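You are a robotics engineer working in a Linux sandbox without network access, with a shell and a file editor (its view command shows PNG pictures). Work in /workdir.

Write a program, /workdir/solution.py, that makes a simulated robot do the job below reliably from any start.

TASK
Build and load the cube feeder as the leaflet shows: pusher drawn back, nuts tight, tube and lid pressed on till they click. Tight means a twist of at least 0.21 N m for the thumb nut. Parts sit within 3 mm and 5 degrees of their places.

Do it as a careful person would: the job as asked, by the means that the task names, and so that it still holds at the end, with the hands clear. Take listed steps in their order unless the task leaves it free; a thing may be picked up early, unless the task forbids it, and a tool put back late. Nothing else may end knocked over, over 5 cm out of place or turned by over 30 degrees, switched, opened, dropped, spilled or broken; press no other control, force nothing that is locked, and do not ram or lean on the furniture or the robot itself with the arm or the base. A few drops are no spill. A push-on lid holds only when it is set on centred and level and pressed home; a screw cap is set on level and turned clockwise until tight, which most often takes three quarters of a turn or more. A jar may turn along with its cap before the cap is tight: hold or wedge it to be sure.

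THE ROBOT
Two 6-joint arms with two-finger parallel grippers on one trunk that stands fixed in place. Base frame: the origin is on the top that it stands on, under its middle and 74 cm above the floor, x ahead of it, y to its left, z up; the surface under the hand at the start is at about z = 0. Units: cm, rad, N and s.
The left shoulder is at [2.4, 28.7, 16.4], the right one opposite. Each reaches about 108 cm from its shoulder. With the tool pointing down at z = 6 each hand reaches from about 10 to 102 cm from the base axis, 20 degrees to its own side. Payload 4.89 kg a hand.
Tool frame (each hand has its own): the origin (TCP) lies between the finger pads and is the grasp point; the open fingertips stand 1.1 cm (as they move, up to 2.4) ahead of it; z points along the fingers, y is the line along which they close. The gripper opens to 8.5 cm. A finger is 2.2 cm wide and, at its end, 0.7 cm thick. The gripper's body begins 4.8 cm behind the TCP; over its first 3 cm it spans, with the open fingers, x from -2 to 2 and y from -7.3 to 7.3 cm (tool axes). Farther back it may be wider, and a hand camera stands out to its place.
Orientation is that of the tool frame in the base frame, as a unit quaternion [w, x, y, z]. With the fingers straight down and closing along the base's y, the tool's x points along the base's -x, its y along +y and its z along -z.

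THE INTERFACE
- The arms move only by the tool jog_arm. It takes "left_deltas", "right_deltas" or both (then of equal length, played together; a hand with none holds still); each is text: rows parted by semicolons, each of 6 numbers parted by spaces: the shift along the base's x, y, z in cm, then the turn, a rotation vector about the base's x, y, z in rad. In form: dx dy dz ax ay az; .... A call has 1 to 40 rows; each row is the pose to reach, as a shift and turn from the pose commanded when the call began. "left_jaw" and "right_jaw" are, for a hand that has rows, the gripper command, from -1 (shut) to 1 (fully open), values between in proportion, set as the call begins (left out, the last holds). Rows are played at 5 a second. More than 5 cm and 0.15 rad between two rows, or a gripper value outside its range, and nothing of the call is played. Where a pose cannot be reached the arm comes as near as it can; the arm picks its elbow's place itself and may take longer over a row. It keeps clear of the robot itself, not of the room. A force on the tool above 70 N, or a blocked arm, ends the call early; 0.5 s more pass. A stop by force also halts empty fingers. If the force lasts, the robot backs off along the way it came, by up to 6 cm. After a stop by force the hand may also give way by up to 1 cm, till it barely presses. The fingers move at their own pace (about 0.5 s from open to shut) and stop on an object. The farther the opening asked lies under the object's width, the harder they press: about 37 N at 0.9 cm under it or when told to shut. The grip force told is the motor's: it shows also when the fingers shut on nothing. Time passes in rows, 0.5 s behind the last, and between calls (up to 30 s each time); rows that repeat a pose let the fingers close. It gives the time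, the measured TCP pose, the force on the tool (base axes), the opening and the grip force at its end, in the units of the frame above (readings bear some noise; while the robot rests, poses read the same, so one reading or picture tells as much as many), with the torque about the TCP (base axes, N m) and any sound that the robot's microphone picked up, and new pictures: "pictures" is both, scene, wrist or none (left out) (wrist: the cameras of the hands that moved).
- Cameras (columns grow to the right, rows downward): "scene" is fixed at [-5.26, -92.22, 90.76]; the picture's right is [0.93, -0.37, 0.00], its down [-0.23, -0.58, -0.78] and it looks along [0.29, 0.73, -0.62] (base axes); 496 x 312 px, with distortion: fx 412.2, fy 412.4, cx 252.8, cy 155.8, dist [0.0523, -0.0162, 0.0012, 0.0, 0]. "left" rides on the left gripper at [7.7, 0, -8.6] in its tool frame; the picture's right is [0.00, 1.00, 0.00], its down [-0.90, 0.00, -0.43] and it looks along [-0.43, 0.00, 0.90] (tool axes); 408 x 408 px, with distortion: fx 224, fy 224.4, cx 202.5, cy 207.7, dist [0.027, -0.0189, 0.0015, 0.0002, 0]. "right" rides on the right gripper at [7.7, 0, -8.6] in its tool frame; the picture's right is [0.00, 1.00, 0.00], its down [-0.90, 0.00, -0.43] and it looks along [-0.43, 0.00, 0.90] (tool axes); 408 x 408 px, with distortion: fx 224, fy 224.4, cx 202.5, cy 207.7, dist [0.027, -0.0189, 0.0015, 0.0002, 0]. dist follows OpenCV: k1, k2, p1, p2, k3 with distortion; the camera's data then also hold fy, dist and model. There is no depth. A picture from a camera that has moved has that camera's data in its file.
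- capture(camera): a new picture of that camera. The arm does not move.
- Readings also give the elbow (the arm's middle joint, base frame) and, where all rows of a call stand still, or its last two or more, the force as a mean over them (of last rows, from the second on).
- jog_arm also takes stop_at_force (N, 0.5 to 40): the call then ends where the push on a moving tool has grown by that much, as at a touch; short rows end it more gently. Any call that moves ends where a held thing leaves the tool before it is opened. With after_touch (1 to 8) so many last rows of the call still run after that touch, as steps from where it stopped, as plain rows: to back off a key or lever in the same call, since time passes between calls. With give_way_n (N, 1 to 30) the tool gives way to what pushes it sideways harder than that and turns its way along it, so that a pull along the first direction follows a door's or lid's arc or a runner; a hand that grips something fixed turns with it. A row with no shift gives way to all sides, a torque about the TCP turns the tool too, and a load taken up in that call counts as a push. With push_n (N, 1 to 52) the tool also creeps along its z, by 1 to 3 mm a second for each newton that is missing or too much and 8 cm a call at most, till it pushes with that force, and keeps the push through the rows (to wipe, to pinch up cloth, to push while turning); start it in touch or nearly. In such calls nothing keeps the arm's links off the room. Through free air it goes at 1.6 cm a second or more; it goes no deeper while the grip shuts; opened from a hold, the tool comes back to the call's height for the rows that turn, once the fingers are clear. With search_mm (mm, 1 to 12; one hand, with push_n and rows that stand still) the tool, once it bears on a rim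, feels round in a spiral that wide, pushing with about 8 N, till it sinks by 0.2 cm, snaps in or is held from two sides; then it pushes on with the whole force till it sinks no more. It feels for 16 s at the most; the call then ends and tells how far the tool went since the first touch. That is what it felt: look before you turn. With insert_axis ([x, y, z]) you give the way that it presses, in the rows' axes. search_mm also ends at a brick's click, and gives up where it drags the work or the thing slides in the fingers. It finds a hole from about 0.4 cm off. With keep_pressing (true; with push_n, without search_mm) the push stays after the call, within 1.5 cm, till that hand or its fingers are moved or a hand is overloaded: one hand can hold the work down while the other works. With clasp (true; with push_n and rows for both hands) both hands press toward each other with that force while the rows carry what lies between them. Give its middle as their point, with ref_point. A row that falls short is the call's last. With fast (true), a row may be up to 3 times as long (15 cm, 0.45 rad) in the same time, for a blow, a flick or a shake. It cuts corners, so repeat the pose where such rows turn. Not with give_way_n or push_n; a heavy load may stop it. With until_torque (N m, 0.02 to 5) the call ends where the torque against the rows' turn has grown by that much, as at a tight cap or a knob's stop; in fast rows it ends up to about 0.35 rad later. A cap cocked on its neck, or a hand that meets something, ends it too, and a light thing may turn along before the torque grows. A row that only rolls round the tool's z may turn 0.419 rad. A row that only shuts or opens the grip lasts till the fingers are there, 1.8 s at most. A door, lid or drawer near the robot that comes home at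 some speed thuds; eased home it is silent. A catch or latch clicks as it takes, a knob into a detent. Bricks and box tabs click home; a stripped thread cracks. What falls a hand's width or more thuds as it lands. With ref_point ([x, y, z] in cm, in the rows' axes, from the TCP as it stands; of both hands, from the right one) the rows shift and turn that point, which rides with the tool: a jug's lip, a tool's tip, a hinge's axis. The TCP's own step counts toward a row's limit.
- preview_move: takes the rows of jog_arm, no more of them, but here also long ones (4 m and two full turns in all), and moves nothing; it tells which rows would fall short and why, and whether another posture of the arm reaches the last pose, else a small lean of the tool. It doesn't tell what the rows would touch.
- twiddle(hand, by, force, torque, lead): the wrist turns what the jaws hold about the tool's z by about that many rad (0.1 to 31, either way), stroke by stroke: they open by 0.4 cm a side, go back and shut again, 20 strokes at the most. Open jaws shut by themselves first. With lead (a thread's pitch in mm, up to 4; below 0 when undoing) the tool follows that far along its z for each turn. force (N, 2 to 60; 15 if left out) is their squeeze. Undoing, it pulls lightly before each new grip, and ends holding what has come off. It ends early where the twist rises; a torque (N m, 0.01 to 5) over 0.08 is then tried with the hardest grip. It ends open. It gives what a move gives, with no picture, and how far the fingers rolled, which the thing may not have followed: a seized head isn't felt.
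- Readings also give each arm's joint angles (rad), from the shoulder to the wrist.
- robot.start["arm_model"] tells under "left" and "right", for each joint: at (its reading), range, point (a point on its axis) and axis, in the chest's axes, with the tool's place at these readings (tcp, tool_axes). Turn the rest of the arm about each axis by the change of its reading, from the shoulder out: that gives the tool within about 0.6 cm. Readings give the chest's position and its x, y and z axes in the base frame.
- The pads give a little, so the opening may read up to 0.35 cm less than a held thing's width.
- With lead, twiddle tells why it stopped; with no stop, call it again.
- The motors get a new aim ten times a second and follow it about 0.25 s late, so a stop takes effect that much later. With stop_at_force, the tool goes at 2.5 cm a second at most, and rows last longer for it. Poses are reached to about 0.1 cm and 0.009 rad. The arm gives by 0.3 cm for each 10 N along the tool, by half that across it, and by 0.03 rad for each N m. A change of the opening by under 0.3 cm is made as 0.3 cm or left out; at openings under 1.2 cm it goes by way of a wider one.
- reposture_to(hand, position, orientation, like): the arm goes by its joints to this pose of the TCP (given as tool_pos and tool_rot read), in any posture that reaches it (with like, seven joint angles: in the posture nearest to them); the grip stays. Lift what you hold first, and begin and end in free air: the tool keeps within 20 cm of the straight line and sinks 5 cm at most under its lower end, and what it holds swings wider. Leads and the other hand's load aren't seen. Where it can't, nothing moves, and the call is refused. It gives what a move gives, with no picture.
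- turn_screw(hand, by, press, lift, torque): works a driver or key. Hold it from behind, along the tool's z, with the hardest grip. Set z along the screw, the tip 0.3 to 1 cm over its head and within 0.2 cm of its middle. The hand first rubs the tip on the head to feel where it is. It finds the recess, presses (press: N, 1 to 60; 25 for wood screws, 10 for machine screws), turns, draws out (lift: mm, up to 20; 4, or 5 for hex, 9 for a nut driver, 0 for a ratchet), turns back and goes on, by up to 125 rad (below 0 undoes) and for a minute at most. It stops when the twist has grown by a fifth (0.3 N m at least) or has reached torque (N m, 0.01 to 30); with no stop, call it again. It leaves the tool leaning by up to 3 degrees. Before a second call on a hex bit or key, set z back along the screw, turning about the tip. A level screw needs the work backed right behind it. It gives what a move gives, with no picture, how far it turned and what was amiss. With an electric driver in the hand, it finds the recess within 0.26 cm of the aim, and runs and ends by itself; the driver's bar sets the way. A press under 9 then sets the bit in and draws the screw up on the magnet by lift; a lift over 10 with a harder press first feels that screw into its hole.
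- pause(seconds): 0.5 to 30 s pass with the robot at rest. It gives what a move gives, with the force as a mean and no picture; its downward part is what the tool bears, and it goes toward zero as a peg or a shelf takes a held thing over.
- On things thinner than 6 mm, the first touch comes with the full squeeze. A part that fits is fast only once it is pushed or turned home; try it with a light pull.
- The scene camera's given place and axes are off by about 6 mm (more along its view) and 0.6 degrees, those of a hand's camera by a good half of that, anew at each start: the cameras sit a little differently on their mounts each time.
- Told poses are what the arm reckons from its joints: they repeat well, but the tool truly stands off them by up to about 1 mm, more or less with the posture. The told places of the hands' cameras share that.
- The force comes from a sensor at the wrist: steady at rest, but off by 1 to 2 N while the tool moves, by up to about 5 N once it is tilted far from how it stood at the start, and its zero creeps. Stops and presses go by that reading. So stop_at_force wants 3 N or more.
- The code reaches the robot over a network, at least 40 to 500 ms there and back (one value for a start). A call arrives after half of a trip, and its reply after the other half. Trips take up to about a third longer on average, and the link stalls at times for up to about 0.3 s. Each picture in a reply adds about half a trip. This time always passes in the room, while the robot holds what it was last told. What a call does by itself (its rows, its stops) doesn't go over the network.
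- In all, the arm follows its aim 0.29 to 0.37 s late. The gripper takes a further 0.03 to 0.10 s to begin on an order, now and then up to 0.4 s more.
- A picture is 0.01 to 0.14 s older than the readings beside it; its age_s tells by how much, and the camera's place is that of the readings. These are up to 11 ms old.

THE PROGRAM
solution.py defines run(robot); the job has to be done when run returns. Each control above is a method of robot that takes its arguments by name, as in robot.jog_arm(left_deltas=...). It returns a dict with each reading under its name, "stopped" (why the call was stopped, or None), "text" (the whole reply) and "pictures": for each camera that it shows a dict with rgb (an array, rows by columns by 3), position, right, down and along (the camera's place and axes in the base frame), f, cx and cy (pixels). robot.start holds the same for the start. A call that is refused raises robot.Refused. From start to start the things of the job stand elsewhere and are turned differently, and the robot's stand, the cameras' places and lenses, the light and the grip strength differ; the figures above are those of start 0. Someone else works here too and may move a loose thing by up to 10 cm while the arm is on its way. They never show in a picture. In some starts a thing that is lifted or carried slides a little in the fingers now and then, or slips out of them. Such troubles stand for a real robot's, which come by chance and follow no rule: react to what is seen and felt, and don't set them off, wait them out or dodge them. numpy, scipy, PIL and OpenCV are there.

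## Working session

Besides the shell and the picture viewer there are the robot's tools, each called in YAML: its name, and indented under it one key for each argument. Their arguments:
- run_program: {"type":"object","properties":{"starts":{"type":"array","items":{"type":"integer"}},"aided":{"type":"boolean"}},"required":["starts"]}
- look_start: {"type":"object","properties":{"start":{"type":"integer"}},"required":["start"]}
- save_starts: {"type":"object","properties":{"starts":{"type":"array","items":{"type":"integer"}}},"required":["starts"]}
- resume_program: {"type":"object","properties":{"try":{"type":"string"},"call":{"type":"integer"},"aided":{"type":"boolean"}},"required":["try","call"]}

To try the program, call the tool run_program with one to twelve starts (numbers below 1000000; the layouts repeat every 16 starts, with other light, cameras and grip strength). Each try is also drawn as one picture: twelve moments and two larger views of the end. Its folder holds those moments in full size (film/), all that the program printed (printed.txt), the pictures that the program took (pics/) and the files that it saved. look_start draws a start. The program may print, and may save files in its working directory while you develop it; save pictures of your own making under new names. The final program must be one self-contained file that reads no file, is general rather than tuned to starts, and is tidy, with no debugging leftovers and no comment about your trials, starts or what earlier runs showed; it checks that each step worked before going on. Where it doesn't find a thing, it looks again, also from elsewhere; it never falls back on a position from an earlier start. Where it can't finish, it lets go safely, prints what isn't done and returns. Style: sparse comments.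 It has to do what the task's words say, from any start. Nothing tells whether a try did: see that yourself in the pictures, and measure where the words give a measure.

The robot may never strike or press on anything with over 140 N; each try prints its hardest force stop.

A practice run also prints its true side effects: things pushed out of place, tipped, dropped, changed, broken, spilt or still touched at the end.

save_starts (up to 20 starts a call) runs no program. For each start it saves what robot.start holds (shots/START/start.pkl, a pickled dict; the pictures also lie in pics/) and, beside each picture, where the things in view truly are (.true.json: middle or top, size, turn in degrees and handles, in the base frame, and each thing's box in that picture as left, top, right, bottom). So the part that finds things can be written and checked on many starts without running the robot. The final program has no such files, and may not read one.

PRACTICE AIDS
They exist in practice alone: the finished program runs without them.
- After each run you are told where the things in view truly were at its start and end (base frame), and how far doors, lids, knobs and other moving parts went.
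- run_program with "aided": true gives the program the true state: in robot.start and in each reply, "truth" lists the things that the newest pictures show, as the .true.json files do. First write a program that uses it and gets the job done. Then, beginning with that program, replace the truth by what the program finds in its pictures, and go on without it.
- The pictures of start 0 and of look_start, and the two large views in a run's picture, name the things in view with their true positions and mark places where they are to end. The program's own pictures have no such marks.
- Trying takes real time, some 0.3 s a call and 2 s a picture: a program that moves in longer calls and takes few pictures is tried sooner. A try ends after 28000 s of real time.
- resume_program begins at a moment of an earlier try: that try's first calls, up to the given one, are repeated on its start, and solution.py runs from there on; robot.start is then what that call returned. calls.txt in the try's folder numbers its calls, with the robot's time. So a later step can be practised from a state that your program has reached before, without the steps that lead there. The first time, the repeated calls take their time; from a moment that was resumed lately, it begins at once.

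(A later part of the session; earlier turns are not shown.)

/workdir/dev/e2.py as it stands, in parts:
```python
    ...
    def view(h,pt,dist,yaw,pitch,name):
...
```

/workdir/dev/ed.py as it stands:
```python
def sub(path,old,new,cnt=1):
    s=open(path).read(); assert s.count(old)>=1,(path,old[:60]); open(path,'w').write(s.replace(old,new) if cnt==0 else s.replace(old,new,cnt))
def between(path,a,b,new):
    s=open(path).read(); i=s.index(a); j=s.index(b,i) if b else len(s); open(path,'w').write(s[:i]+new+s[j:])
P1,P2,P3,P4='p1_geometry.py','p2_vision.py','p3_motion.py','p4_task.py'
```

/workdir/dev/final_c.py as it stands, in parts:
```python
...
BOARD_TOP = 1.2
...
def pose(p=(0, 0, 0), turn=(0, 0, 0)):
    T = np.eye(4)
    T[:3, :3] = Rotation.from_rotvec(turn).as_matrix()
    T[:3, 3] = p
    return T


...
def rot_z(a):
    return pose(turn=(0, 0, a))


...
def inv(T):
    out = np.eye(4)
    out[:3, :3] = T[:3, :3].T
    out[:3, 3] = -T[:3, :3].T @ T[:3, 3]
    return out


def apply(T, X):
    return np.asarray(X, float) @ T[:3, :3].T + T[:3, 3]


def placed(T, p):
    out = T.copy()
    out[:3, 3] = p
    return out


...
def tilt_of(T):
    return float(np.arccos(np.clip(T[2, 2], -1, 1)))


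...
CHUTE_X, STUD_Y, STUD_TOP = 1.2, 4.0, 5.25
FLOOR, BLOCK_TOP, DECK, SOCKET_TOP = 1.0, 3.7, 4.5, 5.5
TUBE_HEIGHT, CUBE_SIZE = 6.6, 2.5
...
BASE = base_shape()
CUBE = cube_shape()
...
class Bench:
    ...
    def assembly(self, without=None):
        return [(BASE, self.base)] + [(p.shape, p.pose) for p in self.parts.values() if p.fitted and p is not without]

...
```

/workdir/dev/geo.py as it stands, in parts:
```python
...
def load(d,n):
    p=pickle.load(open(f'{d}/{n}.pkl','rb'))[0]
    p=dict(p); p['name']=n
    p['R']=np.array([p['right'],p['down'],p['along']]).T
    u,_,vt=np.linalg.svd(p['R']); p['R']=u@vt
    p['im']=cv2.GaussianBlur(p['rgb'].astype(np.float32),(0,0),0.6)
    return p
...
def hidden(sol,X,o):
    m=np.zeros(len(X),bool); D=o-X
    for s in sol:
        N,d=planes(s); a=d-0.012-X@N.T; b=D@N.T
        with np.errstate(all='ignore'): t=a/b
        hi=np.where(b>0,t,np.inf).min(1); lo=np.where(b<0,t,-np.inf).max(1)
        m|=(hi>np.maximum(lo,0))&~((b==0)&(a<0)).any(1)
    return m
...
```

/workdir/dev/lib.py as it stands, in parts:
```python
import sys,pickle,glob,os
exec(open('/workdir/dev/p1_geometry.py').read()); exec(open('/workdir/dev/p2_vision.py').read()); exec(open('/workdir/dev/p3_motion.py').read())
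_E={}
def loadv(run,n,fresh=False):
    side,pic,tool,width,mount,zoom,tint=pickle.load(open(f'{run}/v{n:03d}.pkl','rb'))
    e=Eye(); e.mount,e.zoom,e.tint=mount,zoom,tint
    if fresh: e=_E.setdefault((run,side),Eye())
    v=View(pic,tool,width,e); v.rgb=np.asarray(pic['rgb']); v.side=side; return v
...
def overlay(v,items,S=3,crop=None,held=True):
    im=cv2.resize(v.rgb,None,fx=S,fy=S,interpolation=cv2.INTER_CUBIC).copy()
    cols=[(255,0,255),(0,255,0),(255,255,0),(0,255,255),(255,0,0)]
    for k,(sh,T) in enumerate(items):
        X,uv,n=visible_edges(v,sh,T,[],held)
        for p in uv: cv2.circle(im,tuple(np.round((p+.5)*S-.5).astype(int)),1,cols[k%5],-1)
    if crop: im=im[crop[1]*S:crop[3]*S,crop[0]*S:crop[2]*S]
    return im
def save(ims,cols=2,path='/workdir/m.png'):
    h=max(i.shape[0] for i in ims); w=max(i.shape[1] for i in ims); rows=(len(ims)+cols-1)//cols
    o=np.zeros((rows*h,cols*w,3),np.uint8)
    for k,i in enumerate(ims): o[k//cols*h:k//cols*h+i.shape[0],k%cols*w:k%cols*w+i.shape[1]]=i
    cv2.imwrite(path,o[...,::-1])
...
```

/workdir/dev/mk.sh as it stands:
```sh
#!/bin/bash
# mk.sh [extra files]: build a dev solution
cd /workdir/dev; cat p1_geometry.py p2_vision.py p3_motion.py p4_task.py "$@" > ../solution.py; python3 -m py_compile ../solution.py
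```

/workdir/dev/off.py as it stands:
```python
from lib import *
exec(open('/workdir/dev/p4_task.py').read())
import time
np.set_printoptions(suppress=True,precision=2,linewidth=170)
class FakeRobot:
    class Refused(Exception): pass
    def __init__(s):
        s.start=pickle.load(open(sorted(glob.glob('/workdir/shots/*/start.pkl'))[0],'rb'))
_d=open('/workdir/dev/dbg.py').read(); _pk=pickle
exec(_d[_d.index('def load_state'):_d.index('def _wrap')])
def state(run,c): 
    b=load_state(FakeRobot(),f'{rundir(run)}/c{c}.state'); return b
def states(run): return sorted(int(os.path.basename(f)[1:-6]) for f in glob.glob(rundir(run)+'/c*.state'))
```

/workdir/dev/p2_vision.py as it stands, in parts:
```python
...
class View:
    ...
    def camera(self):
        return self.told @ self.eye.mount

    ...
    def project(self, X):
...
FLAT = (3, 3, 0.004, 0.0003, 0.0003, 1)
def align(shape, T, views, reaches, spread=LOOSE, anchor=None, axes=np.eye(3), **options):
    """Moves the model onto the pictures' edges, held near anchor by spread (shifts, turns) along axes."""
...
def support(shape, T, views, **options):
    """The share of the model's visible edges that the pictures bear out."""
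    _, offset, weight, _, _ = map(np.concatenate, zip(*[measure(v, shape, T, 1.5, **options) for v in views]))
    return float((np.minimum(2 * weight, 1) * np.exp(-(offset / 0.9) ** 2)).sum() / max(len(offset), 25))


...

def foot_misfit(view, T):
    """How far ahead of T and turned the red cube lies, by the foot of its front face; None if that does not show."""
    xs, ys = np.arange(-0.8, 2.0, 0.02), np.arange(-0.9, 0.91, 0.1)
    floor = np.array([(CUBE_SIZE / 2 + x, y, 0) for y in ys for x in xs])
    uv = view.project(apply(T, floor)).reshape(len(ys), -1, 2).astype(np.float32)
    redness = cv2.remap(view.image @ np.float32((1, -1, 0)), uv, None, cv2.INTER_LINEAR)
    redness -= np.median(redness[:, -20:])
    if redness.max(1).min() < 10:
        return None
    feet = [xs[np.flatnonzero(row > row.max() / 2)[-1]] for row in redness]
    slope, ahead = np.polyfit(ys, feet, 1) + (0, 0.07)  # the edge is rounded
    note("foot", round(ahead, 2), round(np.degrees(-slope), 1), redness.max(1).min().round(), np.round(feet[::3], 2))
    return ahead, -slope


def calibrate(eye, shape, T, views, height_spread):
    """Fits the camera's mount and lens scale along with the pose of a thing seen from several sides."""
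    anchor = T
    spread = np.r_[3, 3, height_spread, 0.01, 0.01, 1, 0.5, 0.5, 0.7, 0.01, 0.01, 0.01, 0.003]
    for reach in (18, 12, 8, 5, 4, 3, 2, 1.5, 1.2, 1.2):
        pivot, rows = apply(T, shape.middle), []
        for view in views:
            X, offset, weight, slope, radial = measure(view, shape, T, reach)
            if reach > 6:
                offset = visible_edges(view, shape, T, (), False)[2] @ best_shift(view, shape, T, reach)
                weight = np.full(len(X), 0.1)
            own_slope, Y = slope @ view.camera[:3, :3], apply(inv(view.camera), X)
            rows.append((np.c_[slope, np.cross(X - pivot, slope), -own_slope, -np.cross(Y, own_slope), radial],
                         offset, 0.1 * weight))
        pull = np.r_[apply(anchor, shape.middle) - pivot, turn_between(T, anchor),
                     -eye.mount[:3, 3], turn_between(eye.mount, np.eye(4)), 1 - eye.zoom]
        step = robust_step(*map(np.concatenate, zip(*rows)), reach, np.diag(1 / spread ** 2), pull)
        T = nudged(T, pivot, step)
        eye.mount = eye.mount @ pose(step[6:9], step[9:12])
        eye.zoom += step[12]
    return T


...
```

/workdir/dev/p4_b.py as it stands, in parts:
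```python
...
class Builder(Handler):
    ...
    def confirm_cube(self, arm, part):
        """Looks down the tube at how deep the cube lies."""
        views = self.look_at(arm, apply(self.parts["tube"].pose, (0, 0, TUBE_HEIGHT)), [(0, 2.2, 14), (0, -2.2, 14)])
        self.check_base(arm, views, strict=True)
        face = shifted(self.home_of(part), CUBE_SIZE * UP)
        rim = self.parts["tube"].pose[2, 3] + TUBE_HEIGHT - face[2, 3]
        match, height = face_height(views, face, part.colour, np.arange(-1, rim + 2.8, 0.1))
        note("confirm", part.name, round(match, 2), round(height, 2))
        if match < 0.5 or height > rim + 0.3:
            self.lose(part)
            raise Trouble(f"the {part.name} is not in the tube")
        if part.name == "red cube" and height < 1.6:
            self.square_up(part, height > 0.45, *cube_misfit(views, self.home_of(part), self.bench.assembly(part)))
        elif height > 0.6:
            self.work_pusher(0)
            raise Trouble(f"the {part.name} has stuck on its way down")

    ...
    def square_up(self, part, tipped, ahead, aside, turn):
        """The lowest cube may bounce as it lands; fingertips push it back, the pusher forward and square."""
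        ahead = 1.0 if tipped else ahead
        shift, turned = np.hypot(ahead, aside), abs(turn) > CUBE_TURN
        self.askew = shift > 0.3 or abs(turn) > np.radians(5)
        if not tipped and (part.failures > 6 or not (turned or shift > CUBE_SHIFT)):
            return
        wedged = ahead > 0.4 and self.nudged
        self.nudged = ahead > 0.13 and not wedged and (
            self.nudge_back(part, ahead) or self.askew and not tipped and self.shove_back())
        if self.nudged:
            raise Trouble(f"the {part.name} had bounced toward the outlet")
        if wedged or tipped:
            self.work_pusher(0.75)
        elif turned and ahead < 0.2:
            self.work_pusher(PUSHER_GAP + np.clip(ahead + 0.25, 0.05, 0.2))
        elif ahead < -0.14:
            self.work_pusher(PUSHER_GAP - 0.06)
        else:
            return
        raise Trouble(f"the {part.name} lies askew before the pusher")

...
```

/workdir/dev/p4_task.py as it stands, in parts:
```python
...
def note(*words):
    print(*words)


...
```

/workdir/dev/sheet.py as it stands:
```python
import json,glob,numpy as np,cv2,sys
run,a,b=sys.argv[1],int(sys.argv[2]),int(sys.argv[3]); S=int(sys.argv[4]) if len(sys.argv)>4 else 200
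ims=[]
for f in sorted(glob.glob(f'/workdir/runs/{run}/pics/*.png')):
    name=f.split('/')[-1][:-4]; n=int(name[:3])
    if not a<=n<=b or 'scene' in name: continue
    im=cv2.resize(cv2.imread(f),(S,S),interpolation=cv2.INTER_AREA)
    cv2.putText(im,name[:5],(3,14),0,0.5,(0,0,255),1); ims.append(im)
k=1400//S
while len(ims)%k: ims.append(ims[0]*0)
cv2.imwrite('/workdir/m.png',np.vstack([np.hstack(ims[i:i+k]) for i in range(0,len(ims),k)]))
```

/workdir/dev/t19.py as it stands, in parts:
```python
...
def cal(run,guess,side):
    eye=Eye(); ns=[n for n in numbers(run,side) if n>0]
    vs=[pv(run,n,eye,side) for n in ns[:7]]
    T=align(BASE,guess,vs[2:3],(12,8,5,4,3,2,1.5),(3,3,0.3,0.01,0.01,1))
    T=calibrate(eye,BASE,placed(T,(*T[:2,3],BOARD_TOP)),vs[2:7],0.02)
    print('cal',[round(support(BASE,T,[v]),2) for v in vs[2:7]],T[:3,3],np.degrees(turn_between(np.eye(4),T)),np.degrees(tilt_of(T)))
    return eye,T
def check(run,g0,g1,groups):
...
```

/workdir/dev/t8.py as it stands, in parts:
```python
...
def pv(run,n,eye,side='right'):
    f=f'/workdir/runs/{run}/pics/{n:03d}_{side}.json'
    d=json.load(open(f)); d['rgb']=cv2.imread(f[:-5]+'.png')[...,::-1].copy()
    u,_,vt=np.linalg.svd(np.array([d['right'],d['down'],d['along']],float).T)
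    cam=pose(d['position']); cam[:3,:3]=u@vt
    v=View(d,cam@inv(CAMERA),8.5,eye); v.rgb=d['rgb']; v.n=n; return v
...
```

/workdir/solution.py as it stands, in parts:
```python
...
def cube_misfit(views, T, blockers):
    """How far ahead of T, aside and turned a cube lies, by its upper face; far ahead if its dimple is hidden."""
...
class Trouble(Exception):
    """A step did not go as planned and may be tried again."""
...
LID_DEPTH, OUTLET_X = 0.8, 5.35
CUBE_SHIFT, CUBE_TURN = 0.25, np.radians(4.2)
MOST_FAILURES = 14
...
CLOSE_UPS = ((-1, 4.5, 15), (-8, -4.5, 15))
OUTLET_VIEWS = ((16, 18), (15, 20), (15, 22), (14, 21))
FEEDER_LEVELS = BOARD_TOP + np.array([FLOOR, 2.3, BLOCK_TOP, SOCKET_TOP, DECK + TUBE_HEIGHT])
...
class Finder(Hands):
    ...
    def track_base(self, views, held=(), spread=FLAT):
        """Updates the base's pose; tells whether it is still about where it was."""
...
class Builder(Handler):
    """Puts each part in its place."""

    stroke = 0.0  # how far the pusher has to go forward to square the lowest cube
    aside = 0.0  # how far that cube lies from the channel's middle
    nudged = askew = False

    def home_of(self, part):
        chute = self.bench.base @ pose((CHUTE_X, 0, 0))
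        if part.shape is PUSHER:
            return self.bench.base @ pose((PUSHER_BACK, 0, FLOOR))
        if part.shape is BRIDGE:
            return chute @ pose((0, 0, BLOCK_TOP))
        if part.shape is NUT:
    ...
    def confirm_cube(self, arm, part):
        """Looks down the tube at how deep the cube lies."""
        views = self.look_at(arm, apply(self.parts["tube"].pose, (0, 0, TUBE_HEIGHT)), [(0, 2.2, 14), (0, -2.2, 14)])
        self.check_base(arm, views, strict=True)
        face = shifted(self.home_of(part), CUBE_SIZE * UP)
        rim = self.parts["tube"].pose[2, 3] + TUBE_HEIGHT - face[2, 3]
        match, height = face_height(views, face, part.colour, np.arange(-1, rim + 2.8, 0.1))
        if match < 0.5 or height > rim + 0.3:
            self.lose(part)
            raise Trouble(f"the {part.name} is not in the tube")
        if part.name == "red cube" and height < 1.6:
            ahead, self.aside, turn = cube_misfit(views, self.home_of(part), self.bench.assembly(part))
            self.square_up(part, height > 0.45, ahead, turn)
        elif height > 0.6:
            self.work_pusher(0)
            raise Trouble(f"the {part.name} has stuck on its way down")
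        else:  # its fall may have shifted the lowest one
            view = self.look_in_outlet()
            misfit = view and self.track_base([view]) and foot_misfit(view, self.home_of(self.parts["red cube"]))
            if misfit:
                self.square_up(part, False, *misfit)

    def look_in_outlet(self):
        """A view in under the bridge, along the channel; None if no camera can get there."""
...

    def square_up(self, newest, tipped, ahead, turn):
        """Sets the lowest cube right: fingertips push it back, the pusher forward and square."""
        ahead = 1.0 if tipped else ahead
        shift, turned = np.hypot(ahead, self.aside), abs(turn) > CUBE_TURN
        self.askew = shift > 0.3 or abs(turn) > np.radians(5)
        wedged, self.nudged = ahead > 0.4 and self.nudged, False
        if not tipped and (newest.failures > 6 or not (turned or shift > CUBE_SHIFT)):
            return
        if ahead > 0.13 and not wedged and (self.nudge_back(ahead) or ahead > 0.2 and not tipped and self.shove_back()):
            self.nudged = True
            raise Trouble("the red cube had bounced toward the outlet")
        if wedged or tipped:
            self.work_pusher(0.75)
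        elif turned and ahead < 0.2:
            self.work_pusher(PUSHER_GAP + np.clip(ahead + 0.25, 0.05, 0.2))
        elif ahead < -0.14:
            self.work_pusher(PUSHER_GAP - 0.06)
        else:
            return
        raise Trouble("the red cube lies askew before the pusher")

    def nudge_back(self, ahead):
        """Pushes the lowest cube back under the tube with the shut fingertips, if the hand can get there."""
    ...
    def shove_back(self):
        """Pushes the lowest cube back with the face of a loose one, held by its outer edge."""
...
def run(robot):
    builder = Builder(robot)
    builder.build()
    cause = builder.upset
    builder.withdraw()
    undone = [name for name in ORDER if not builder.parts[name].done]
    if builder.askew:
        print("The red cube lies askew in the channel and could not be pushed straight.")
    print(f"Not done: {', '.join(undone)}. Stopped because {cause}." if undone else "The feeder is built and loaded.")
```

View /workdir/m2.png

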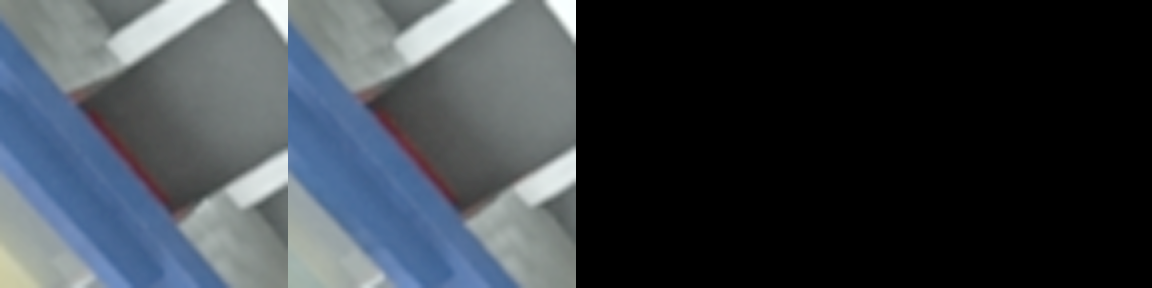

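```bash
cd /workdir/dev; python3 - <<'E'
from t19 import *
check('051_start136',(33.5,0.4,-19),(33.5,0.4,-18),[('right',(311,313)),('right',(343,)),('right',(372,))])
E
```

```text
cal [0.8, 0.72, 0.75, 0.71, 0.73] [33.55  0.39  1.2 ] [ -0.05  -0.01 -18.5 ] 0.05523604336868055
cal [0.84, 0.76, 0.79, 0.78, 0.8] [33.54  0.34  1.2 ] [  0.07  -0.07 -18.32] 0.0999794860117105
(311, 313) [33.59  0.4   1.2 ] -18.3 0.82
misfit 2.29 [0.06 0.05] -0.5
(343,) [33.51  0.4   1.2 ] -18.3 0.78
foot 0.2 -2.1 31.0 [0.06 0.1  0.12 0.16 0.16 0.16 0.12]
(np.float64(0.19842105263157978), np.float64(-0.03578947368421047))
(372,) [33.5   0.38  1.2 ] -18.2 0.75
foot 0.19 -0.5 34.0 [0.1  0.08 0.12 0.18 0.14 0.12 0.06]
(np.float64(0.18789473684210606), np.float64(-0.00842105263157887))
```

View /workdir/m.png

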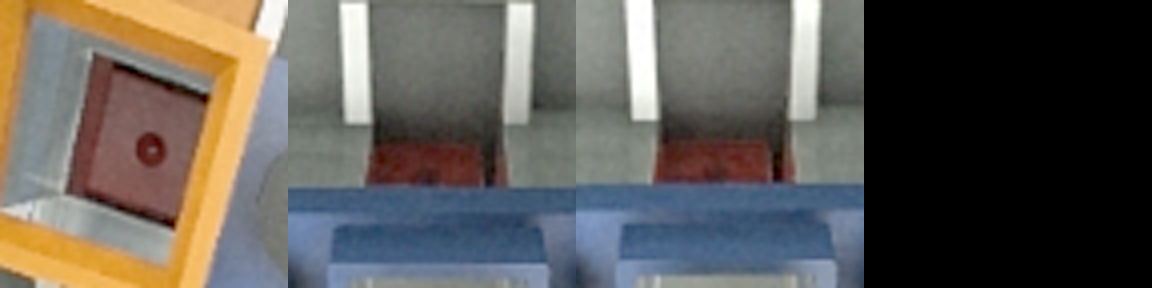

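```bash
cd /workdir/dev; python3 - <<'E'
from ed import *
P2='/workdir/dev/p2_vision.py'
s=open(P2).read(); a=s.index('def foot_misfit'); b=s.index('def calibrate(eye')
s=s[:a]+'''def foot_misfit(view, T):
    """How far ahead of T and turned the red cube lies, by the foot of its front face; far back if that is hidden."""
    xs, ys = np.arange(-1.0, 2.0, 0.02), np.arange(-0.9, 0.91, 0.1)
    floor = np.array([(CUBE_SIZE / 2 + x, y, 0) for y in ys for x in xs])
    uv = view.project(apply(T, floor)).reshape(len(ys), -1, 2).astype(np.float32)
    redness = cv2.remap(view.image @ np.float32((1, -1, 0)), uv, None, cv2.INTER_LINEAR)
    redness -= np.median(redness[:, -20:])
    profile = redness.mean(0)
    if profile.max() < 8:
        return -0.4, 0.0
    start = max(np.flatnonzero(profile > profile.max() / 2)[-1] - 10, 0)
    feet = xs[start] + 0.02 * redness[:, start:start + 20].sum(1) / profile.max()
    slope, ahead = np.polyfit(ys, feet, 1) + (0, 0.07)  # the edge is rounded
    note("foot", round(ahead, 2), round(np.degrees(-slope), 1), profile.max().round())
    return ahead, -slope


'''+s[b:]
open(P2,'w').write(s)
E
python3 - <<'E'
from t19 import *
for r in sorted(glob.glob('/workdir/runs/046_*')):
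    print(r[-3:],[l.split('misfit')[1].strip() for l in open(r+'/log.txt') if 'misfit' in l][-1])
    for f in sorted(glob.glob(r+'/outlet*.pkl'),key=lambda f:int(f.split('outlet')[1][:-4])):
        n,B=pickle.load(open(f,'rb')); v=loadv(r,n); print('    ',end=''); foot_misfit(v,B@pose((CHUTE_X,0,FLOOR)))
check('051_start139',(24.2,-2.1,-170),(24.6,-1.7,-177),[('left',(406,)),('left',(453,))])
check('051_start136',(33.5,0.4,-19),(33.5,0.4,-18),[('right',(343,)),('right',(372,))])
E
```

```text
118 2.02 [-0.09 -0.02] -0.4
    foot -0.03 -1.5 31.0
    foot -0.01 -0.1 30.0
    foot 0.04 -0.1 32.0
119 1.67 [ 0.23 -0.03] -1.4
    foot 0.27 -1.0 24.0
    foot 0.27 -0.1 28.0
    foot 0.24 -1.0 28.0
120 2.03 [-0.07  0.03] 0.2
    foot -0.07 -0.1 28.0
    foot -0.09 -0.3 32.0
    foot -0.11 0.4 32.0
121 2.36 [-0.1   0.06] -3.4
    foot -0.07 -0.7 24.0
    foot -0.03 -1.4 31.0
    foot -0.02 -2.5 32.0
123 2.14 [ 0.13 -0.09] 0.8
    foot 0.14 0.1 57.0
    foot 0.13 0.6 54.0
    foot 0.28 0.5 62.0
124 1.7 [ 0.19 -0.15] 0.1
    foot 0.14 -0.1 45.0
    foot 0.18 0.7 41.0
    foot 0.13 0.4 41.0
130 2.18 [ 0.13 -0.07] 0.4
    foot 0.18 -1.1 36.0
    foot 0.04 -0.5 35.0
    foot 0.11 0.2 37.0
133 2.22 [-0.06  0.1 ] -0.6
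    foot -0.05 -2.1 32.0
    foot -0.05 -0.8 32.0
    foot -0.01 -1.1 30.0
cal [0.81, 0.8, 0.83, 0.72, 0.8] [24.39 -1.97  1.2 ] [   1.89   -0.12 -170.04] 1.2744006636175744
cal [0.85, 0.81, 0.8, 0.81, 0.81] [24.37 -2.07  1.2 ] [   1.91   -0.06 -170.18] 1.2845883151874669
(406,) [24.83 -1.65  1.2 ] -176.7 0.81
foot -0.21 -0.4 27.0
(np.float64(-0.207083943799922), np.float64(-0.007614333640065305))
(453,) [24.82 -1.65  1.2 ] -176.7 0.8
foot -0.21 -1.0 31.0
(np.float64(-0.2069708063414219), np.float64(-0.018282137419048338))
cal [0.8, 0.72, 0.75, 0.71, 0.73] [33.55  0.39  1.2 ] [ -0.05  -0.01 -18.5 ] 0.05523604336868055
cal [0.84, 0.76, 0.79, 0.78, 0.8] [33.54  0.34  1.2 ] [  0.07  -0.07 -18.32] 0.0999794860117105
(343,) [33.51  0.4   1.2 ] -18.3 0.78
foot 0.22 -0.3 34.0
(np.float64(0.224176971661418), np.float64(-0.005152743113668221))
(372,) [33.5   0.38  1.2 ] -18.2 0.75
foot 0.2 0.7 38.0
(np.float64(0.20328074053714235), np.float64(0.011775835825685997))
```

```bash
cd /workdir/dev; python3 - <<'E'
from t19 import *
eye,B=cal('051_start139',pose((24.2,-2.1,BOARD_TOP),(0,0,np.radians(-170))),'left')
B=placed(rot_z(np.radians(-7))@B,(24.8,-1.7,1.2))
v=pv('051_start139',406,eye,'left')
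for sp in (FLAT,(3,3,0.3,0.02,0.02,1)):
    B2=align(BASE,B,[v],(6,4,3,2,1.5,1.2),sp,blockers=assembly(B)[1:])
    print(B2[:3,3],np.degrees(tilt_of(B2)),apply(inv(B2),v.camera[:3,3]),support(BASE,B2,[v],blockers=assembly(B2)[1:]))
    T=B2@pose((CHUTE_X,0,FLOOR)); foot_misfit(v,T)
    xs, ys = np.arange(-1.0, 0.6, 0.05), np.arange(-0.9, 0.91, 0.1)
    floor = np.array([(CUBE_SIZE / 2 + x, y, 0) for y in ys for x in xs])
    uv = v.project(apply(T, floor)).reshape(len(ys), -1, 2).astype(np.float32)
    im=cv2.remap(v.image,uv,None,cv2.INTER_LINEAR).mean(0)
    print(np.c_[xs,im].T.round(2)[:,::2])
save([overlay(v,[(BASE,B2),assembly(B2)[2],(CUBE,T)],S=6,crop=(0,110,170,280),held=False)],1)
E
```

```text
cal [0.81, 0.8, 0.83, 0.72, 0.8] [24.39 -1.97  1.2 ] [   1.89   -0.12 -170.04] 1.2744006636175744
[24.83 -1.65  1.2 ] 1.274298387007542 [14.88 -0.14 20.02] 0.8139232166141148
foot -0.21 -0.4 27.0
[[-1.   -0.9  -0.8  -0.7  -0.6  -0.5  -0.4  -0.3  -0.2  -0.1   0.    0.1   0.2   0.3   0.4   0.5 ]
 [30.97 33.29 38.59 42.8  42.31 41.07 39.31 35.3  32.18 31.68 32.88 34.41 35.56 36.41 37.12 37.81]
 [56.23 54.94 51.18 40.42 25.7  19.46 22.76 27.45 30.26 32.1  33.92 35.48 36.45 37.23 38.12 39.07]
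 [99.9  96.83 88.03 67.81 41.47 25.8  23.99 26.97 29.51 31.41 33.25 34.74 35.81 36.64 37.49 38.49]]
[24.83 -1.65  1.2 ] 1.2310441042227305 [14.89 -0.16 20.01] 0.8129400514690346
foot -0.21 -0.4 27.0
[[-1.   -0.9  -0.8  -0.7  -0.6  -0.5  -0.4  -0.3  -0.2  -0.1   0.    0.1   0.2   0.3   0.4   0.5 ]
 [30.98 33.31 38.64 42.8  42.31 41.07 39.3  35.28 32.18 31.68 32.89 34.42 35.56 36.41 37.12 37.81]
 [56.23 54.93 51.13 40.35 25.7  19.46 22.76 27.47 30.27 32.11 33.92 35.49 36.45 37.24 38.12 39.08]
 [99.89 96.8  87.92 67.67 41.49 25.77 23.98 26.99 29.51 31.42 33.26 34.74 35.81 36.64 37.5  38.5 ]]
```

View /workdir/m.png

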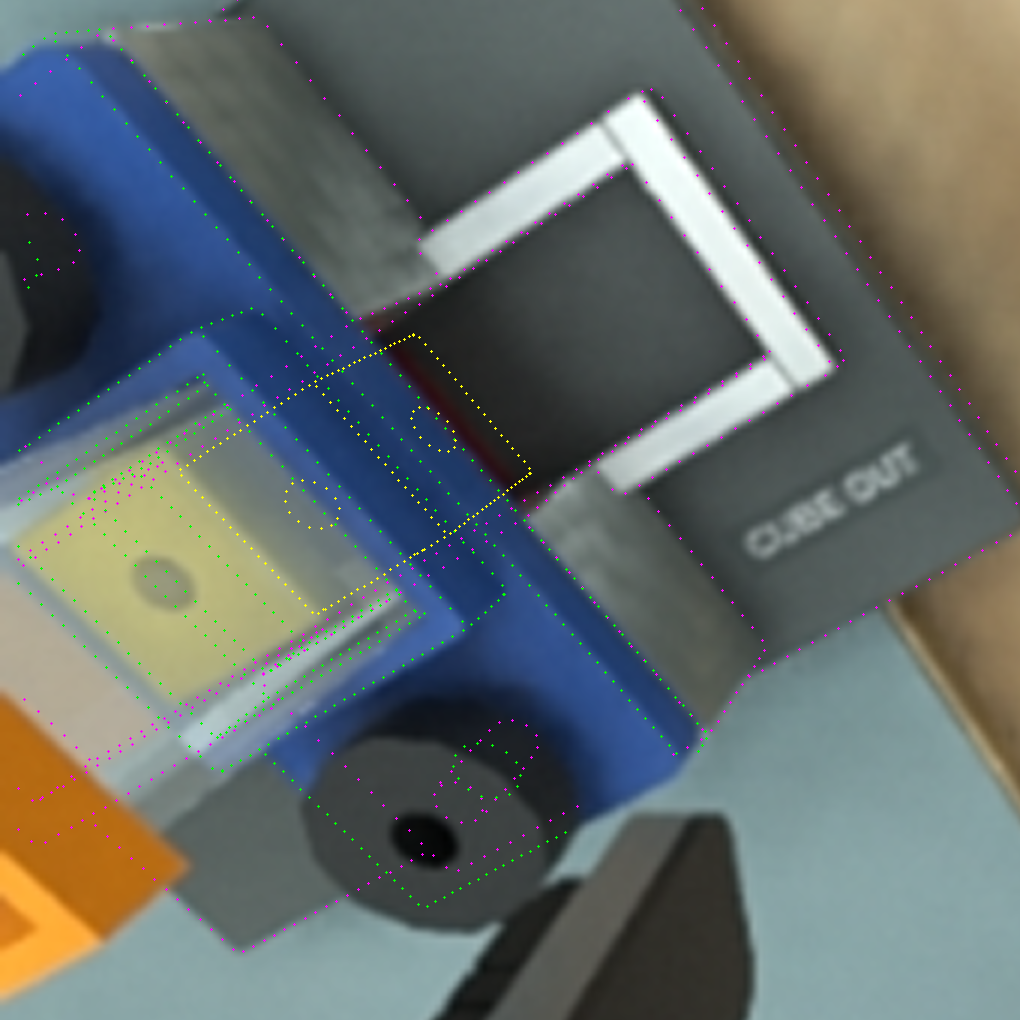

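```bash
cd /workdir/dev; python3 - <<'E'
from ed import *
P2='/workdir/dev/p2_vision.py'
sub(P2,'''    redness = cv2.remap(view.image @ np.float32((1, -1, 0)), uv, None, cv2.INTER_LINEAR)
    redness -= np.median(redness[:, -20:])
''','''    red, green, _ = cv2.split(cv2.remap(view.image, uv, None, cv2.INTER_LINEAR))
    redness = red - green * np.median(red[:, -20:] / np.maximum(green[:, -20:], 1))
''')
sub(P2,"+ (0, 0.07)  # the edge","+ (0, 0.07)  # the edge")
E
python3 - <<'E'
from t19 import *
for r in sorted(glob.glob('/workdir/runs/046_*')):
    print(r[-3:],[l.split('misfit')[1].strip() for l in open(r+'/log.txt') if 'misfit' in l][-1])
    for f in sorted(glob.glob(r+'/outlet*.pkl'),key=lambda f:int(f.split('outlet')[1][:-4])):
        n,B=pickle.load(open(f,'rb')); v=loadv(r,n); print('    ',end=''); foot_misfit(v,B@pose((CHUTE_X,0,FLOOR)))
check('051_start139',(24.2,-2.1,-170),(24.6,-1.7,-177),[('left',(406,)),('left',(453,))])
check('051_start136',(33.5,0.4,-19),(33.5,0.4,-18),[('right',(343,)),('right',(372,))])
E
python3 sheet.py 051_start139 150 285
```

```text
118 2.02 [-0.09 -0.02] -0.4
    foot -0.11 -2.0 21.0
    foot -0.09 -0.0 21.0
    foot -0.05 -0.2 23.0
119 1.67 [ 0.23 -0.03] -1.4
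    foot 0.26 -1.0 23.0
    foot 0.24 -0.1 24.0
    foot 0.2 -1.1 25.0
120 2.03 [-0.07  0.03] 0.2
    foot -0.1 -0.0 24.0
    foot -0.14 -0.3 28.0
    foot -0.15 0.4 27.0
121 2.36 [-0.1   0.06] -3.4
    foot -0.13 -0.4 17.0
    foot -0.08 -1.9 25.0
    foot -0.08 -3.5 26.0
123 2.14 [ 0.13 -0.09] 0.8
    foot 0.14 0.2 57.0
    foot 0.13 0.6 54.0
    foot 0.28 0.5 62.0
124 1.7 [ 0.19 -0.15] 0.1
    foot 0.14 -0.0 44.0
    foot 0.17 0.8 41.0
    foot 0.13 0.4 40.0
130 2.18 [ 0.13 -0.07] 0.4
    foot 0.17 -1.3 34.0
    foot 0.02 -0.7 33.0
    foot 0.1 0.1 35.0
133 2.22 [-0.06  0.1 ] -0.6
    foot -0.06 -2.4 29.0
    foot -0.08 -0.9 28.0
    foot -0.03 -1.5 27.0
cal [0.81, 0.8, 0.83, 0.72, 0.8] [24.39 -1.97  1.2 ] [   1.89   -0.12 -170.04] 1.2744006636175744
cal [0.85, 0.81, 0.8, 0.81, 0.81] [24.37 -2.07  1.2 ] [   1.91   -0.06 -170.18] 1.2845883151874669
(406,) [24.83 -1.65  1.2 ] -176.7 0.81
foot -0.23 -0.4 23.0
(np.float64(-0.22584673778006875), np.float64(-0.0062108479048078435))
(453,) [24.82 -1.65  1.2 ] -176.7 0.8
foot -0.22 -1.1 26.0
(np.float64(-0.2248106890603112), np.float64(-0.01893691483296871))
cal [0.8, 0.72, 0.75, 0.71, 0.73] [33.55  0.39  1.2 ] [ -0.05  -0.01 -18.5 ] 0.05523604336868055
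cal [0.84, 0.76, 0.79, 0.78, 0.8] [33.54  0.34  1.2 ] [  0.07  -0.07 -18.32] 0.0999794860117105
(343,) [33.51  0.4   1.2 ] -18.3 0.78
foot 0.22 -0.3 33.0
(np.float64(0.21848815456817117), np.float64(-0.004512968554831258))
(372,) [33.5   0.38  1.2 ] -18.2 0.75
foot 0.2 0.7 38.0
(np.float64(0.2003085588467757), np.float64(0.012148207739779931))
```

View /workdir/m.png

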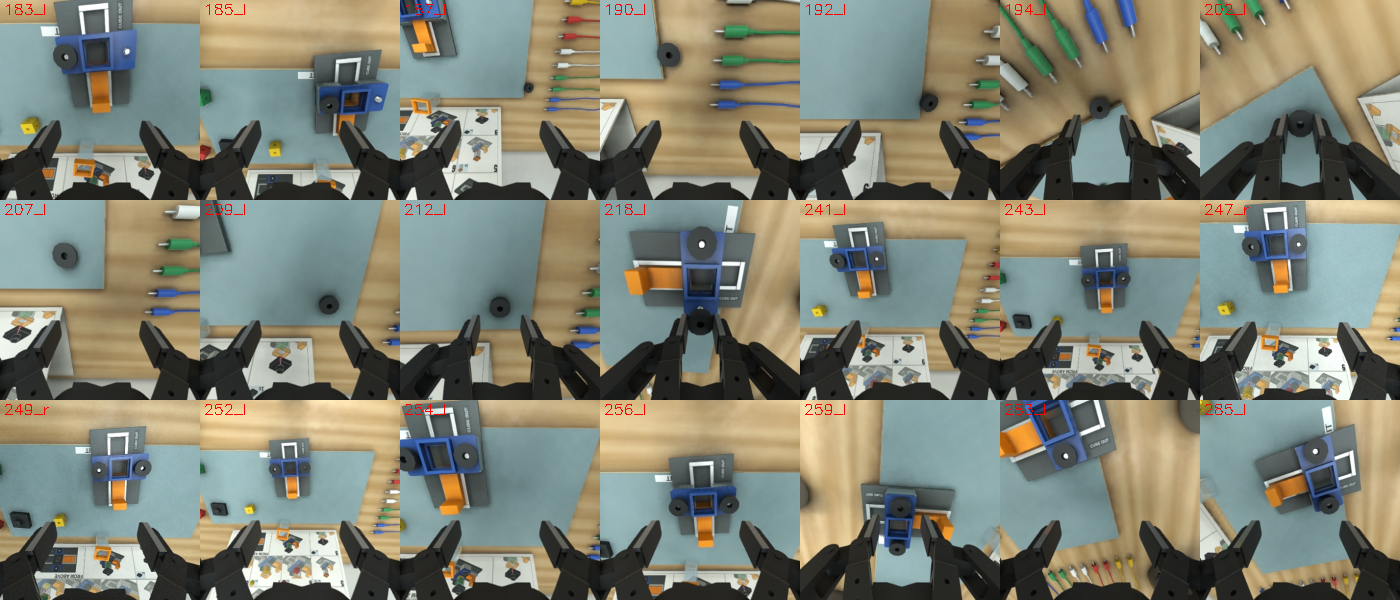

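```bash
cd /workdir/dev; python3 - <<'E'
from ed import *
sub(P4,'''    aside = 0.0  # how far that cube lies from the channel's middle
''','')
sub(P4,'''            ahead, self.aside, turn = cube_misfit(views, self.home_of(part), self.bench.assembly(part))
            self.square_up(part, height > 0.45, ahead, turn)
''','''            self.square_up(part, height > 0.45, *cube_misfit(views, self.home_of(part), self.bench.assembly(part)))
''')
sub(P4,'''        else:  # its fall may have shifted the lowest one
            view = self.look_in_outlet()
            misfit = view and self.track_base([view]) and foot_misfit(view, self.home_of(self.parts["red cube"]))
            if misfit:
                self.square_up(part, False, *misfit)
''','''        else:  # its fall may have shifted the lowest cube, sideways as far as the channel lets it
            view = self.look_in_outlet()
            if view and self.track_base([view]):
                ahead, turn = foot_misfit(view, self.home_of(self.parts["red cube"]))
                self.square_up(part, False, ahead, CUBE_PLAY, turn)
''')
sub(P4,"def square_up(self, newest, tipped, ahead, turn):","def square_up(self, newest, tipped, ahead, aside, turn):")
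sub(P4,"np.hypot(ahead, self.aside)","np.hypot(ahead, aside)")
sub(P4,"(self.nudge_back(ahead) or ahead > 0.2 and not tipped and self.shove_back())","(self.nudge_back(ahead) or not tipped and self.shove_back())")
sub(P4,"CUBE_SHIFT, CUBE_TURN = 0.25, np.radians(4.2)","CUBE_SHIFT, CUBE_PLAY, CUBE_TURN = 0.25, 0.19, np.radians(4.2)")
sub(P4,'print("The red cube lies askew in the channel and could not be pushed straight.")','print("The red cube could not be set quite right and may lie over 3 mm or 5 degrees off its place.")')
sub(P4,'raise Trouble("the red cube had bounced toward the outlet")','raise Trouble("the red cube had shifted toward the outlet")')
sub(P4,"((16, 18), (15, 20), (15, 22), (14, 21))","((16, 18), (15, 20), (15, 21), (14, 20))")
E
python3 final.py; cp ../solution.py final_d.py; ./mk.sh dbg.py; python3 - <<'E'
from off import *
seen=pickle.load(open('seen.pkl','rb'))
for k in sorted(seen):
    b=state(*seen[k]); b.take_turn=lambda a:None; b.travel=lambda *a:None
    for a in b.arms.values(): a.look=lambda:1
    print(k,end=' '); 
    if b.look_in_outlet() is None: print('NONE')
E
python3 final.py; cmp ../solution.py final_d.py
```

```text
2273 lines; long: []
once: [] [] []
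0 outlet view right 16 18 0
1 outlet view right 16 18 0
2 outlet view left 16 18 0
3 outlet view right 16 18 0
5 outlet view right 16 18 0
6 outlet view right 16 18 0
7 outlet view left 15 20 0
8 outlet view right 16 18 0
9 outlet view right 16 18 0
11 outlet view right 15 20 0
12 outlet view right 16 18 0
13 outlet view right 16 18 0
14 outlet view right 16 18 0
15 outlet view right 16 18 0
2273 lines; long: []
once: [] [] []
```

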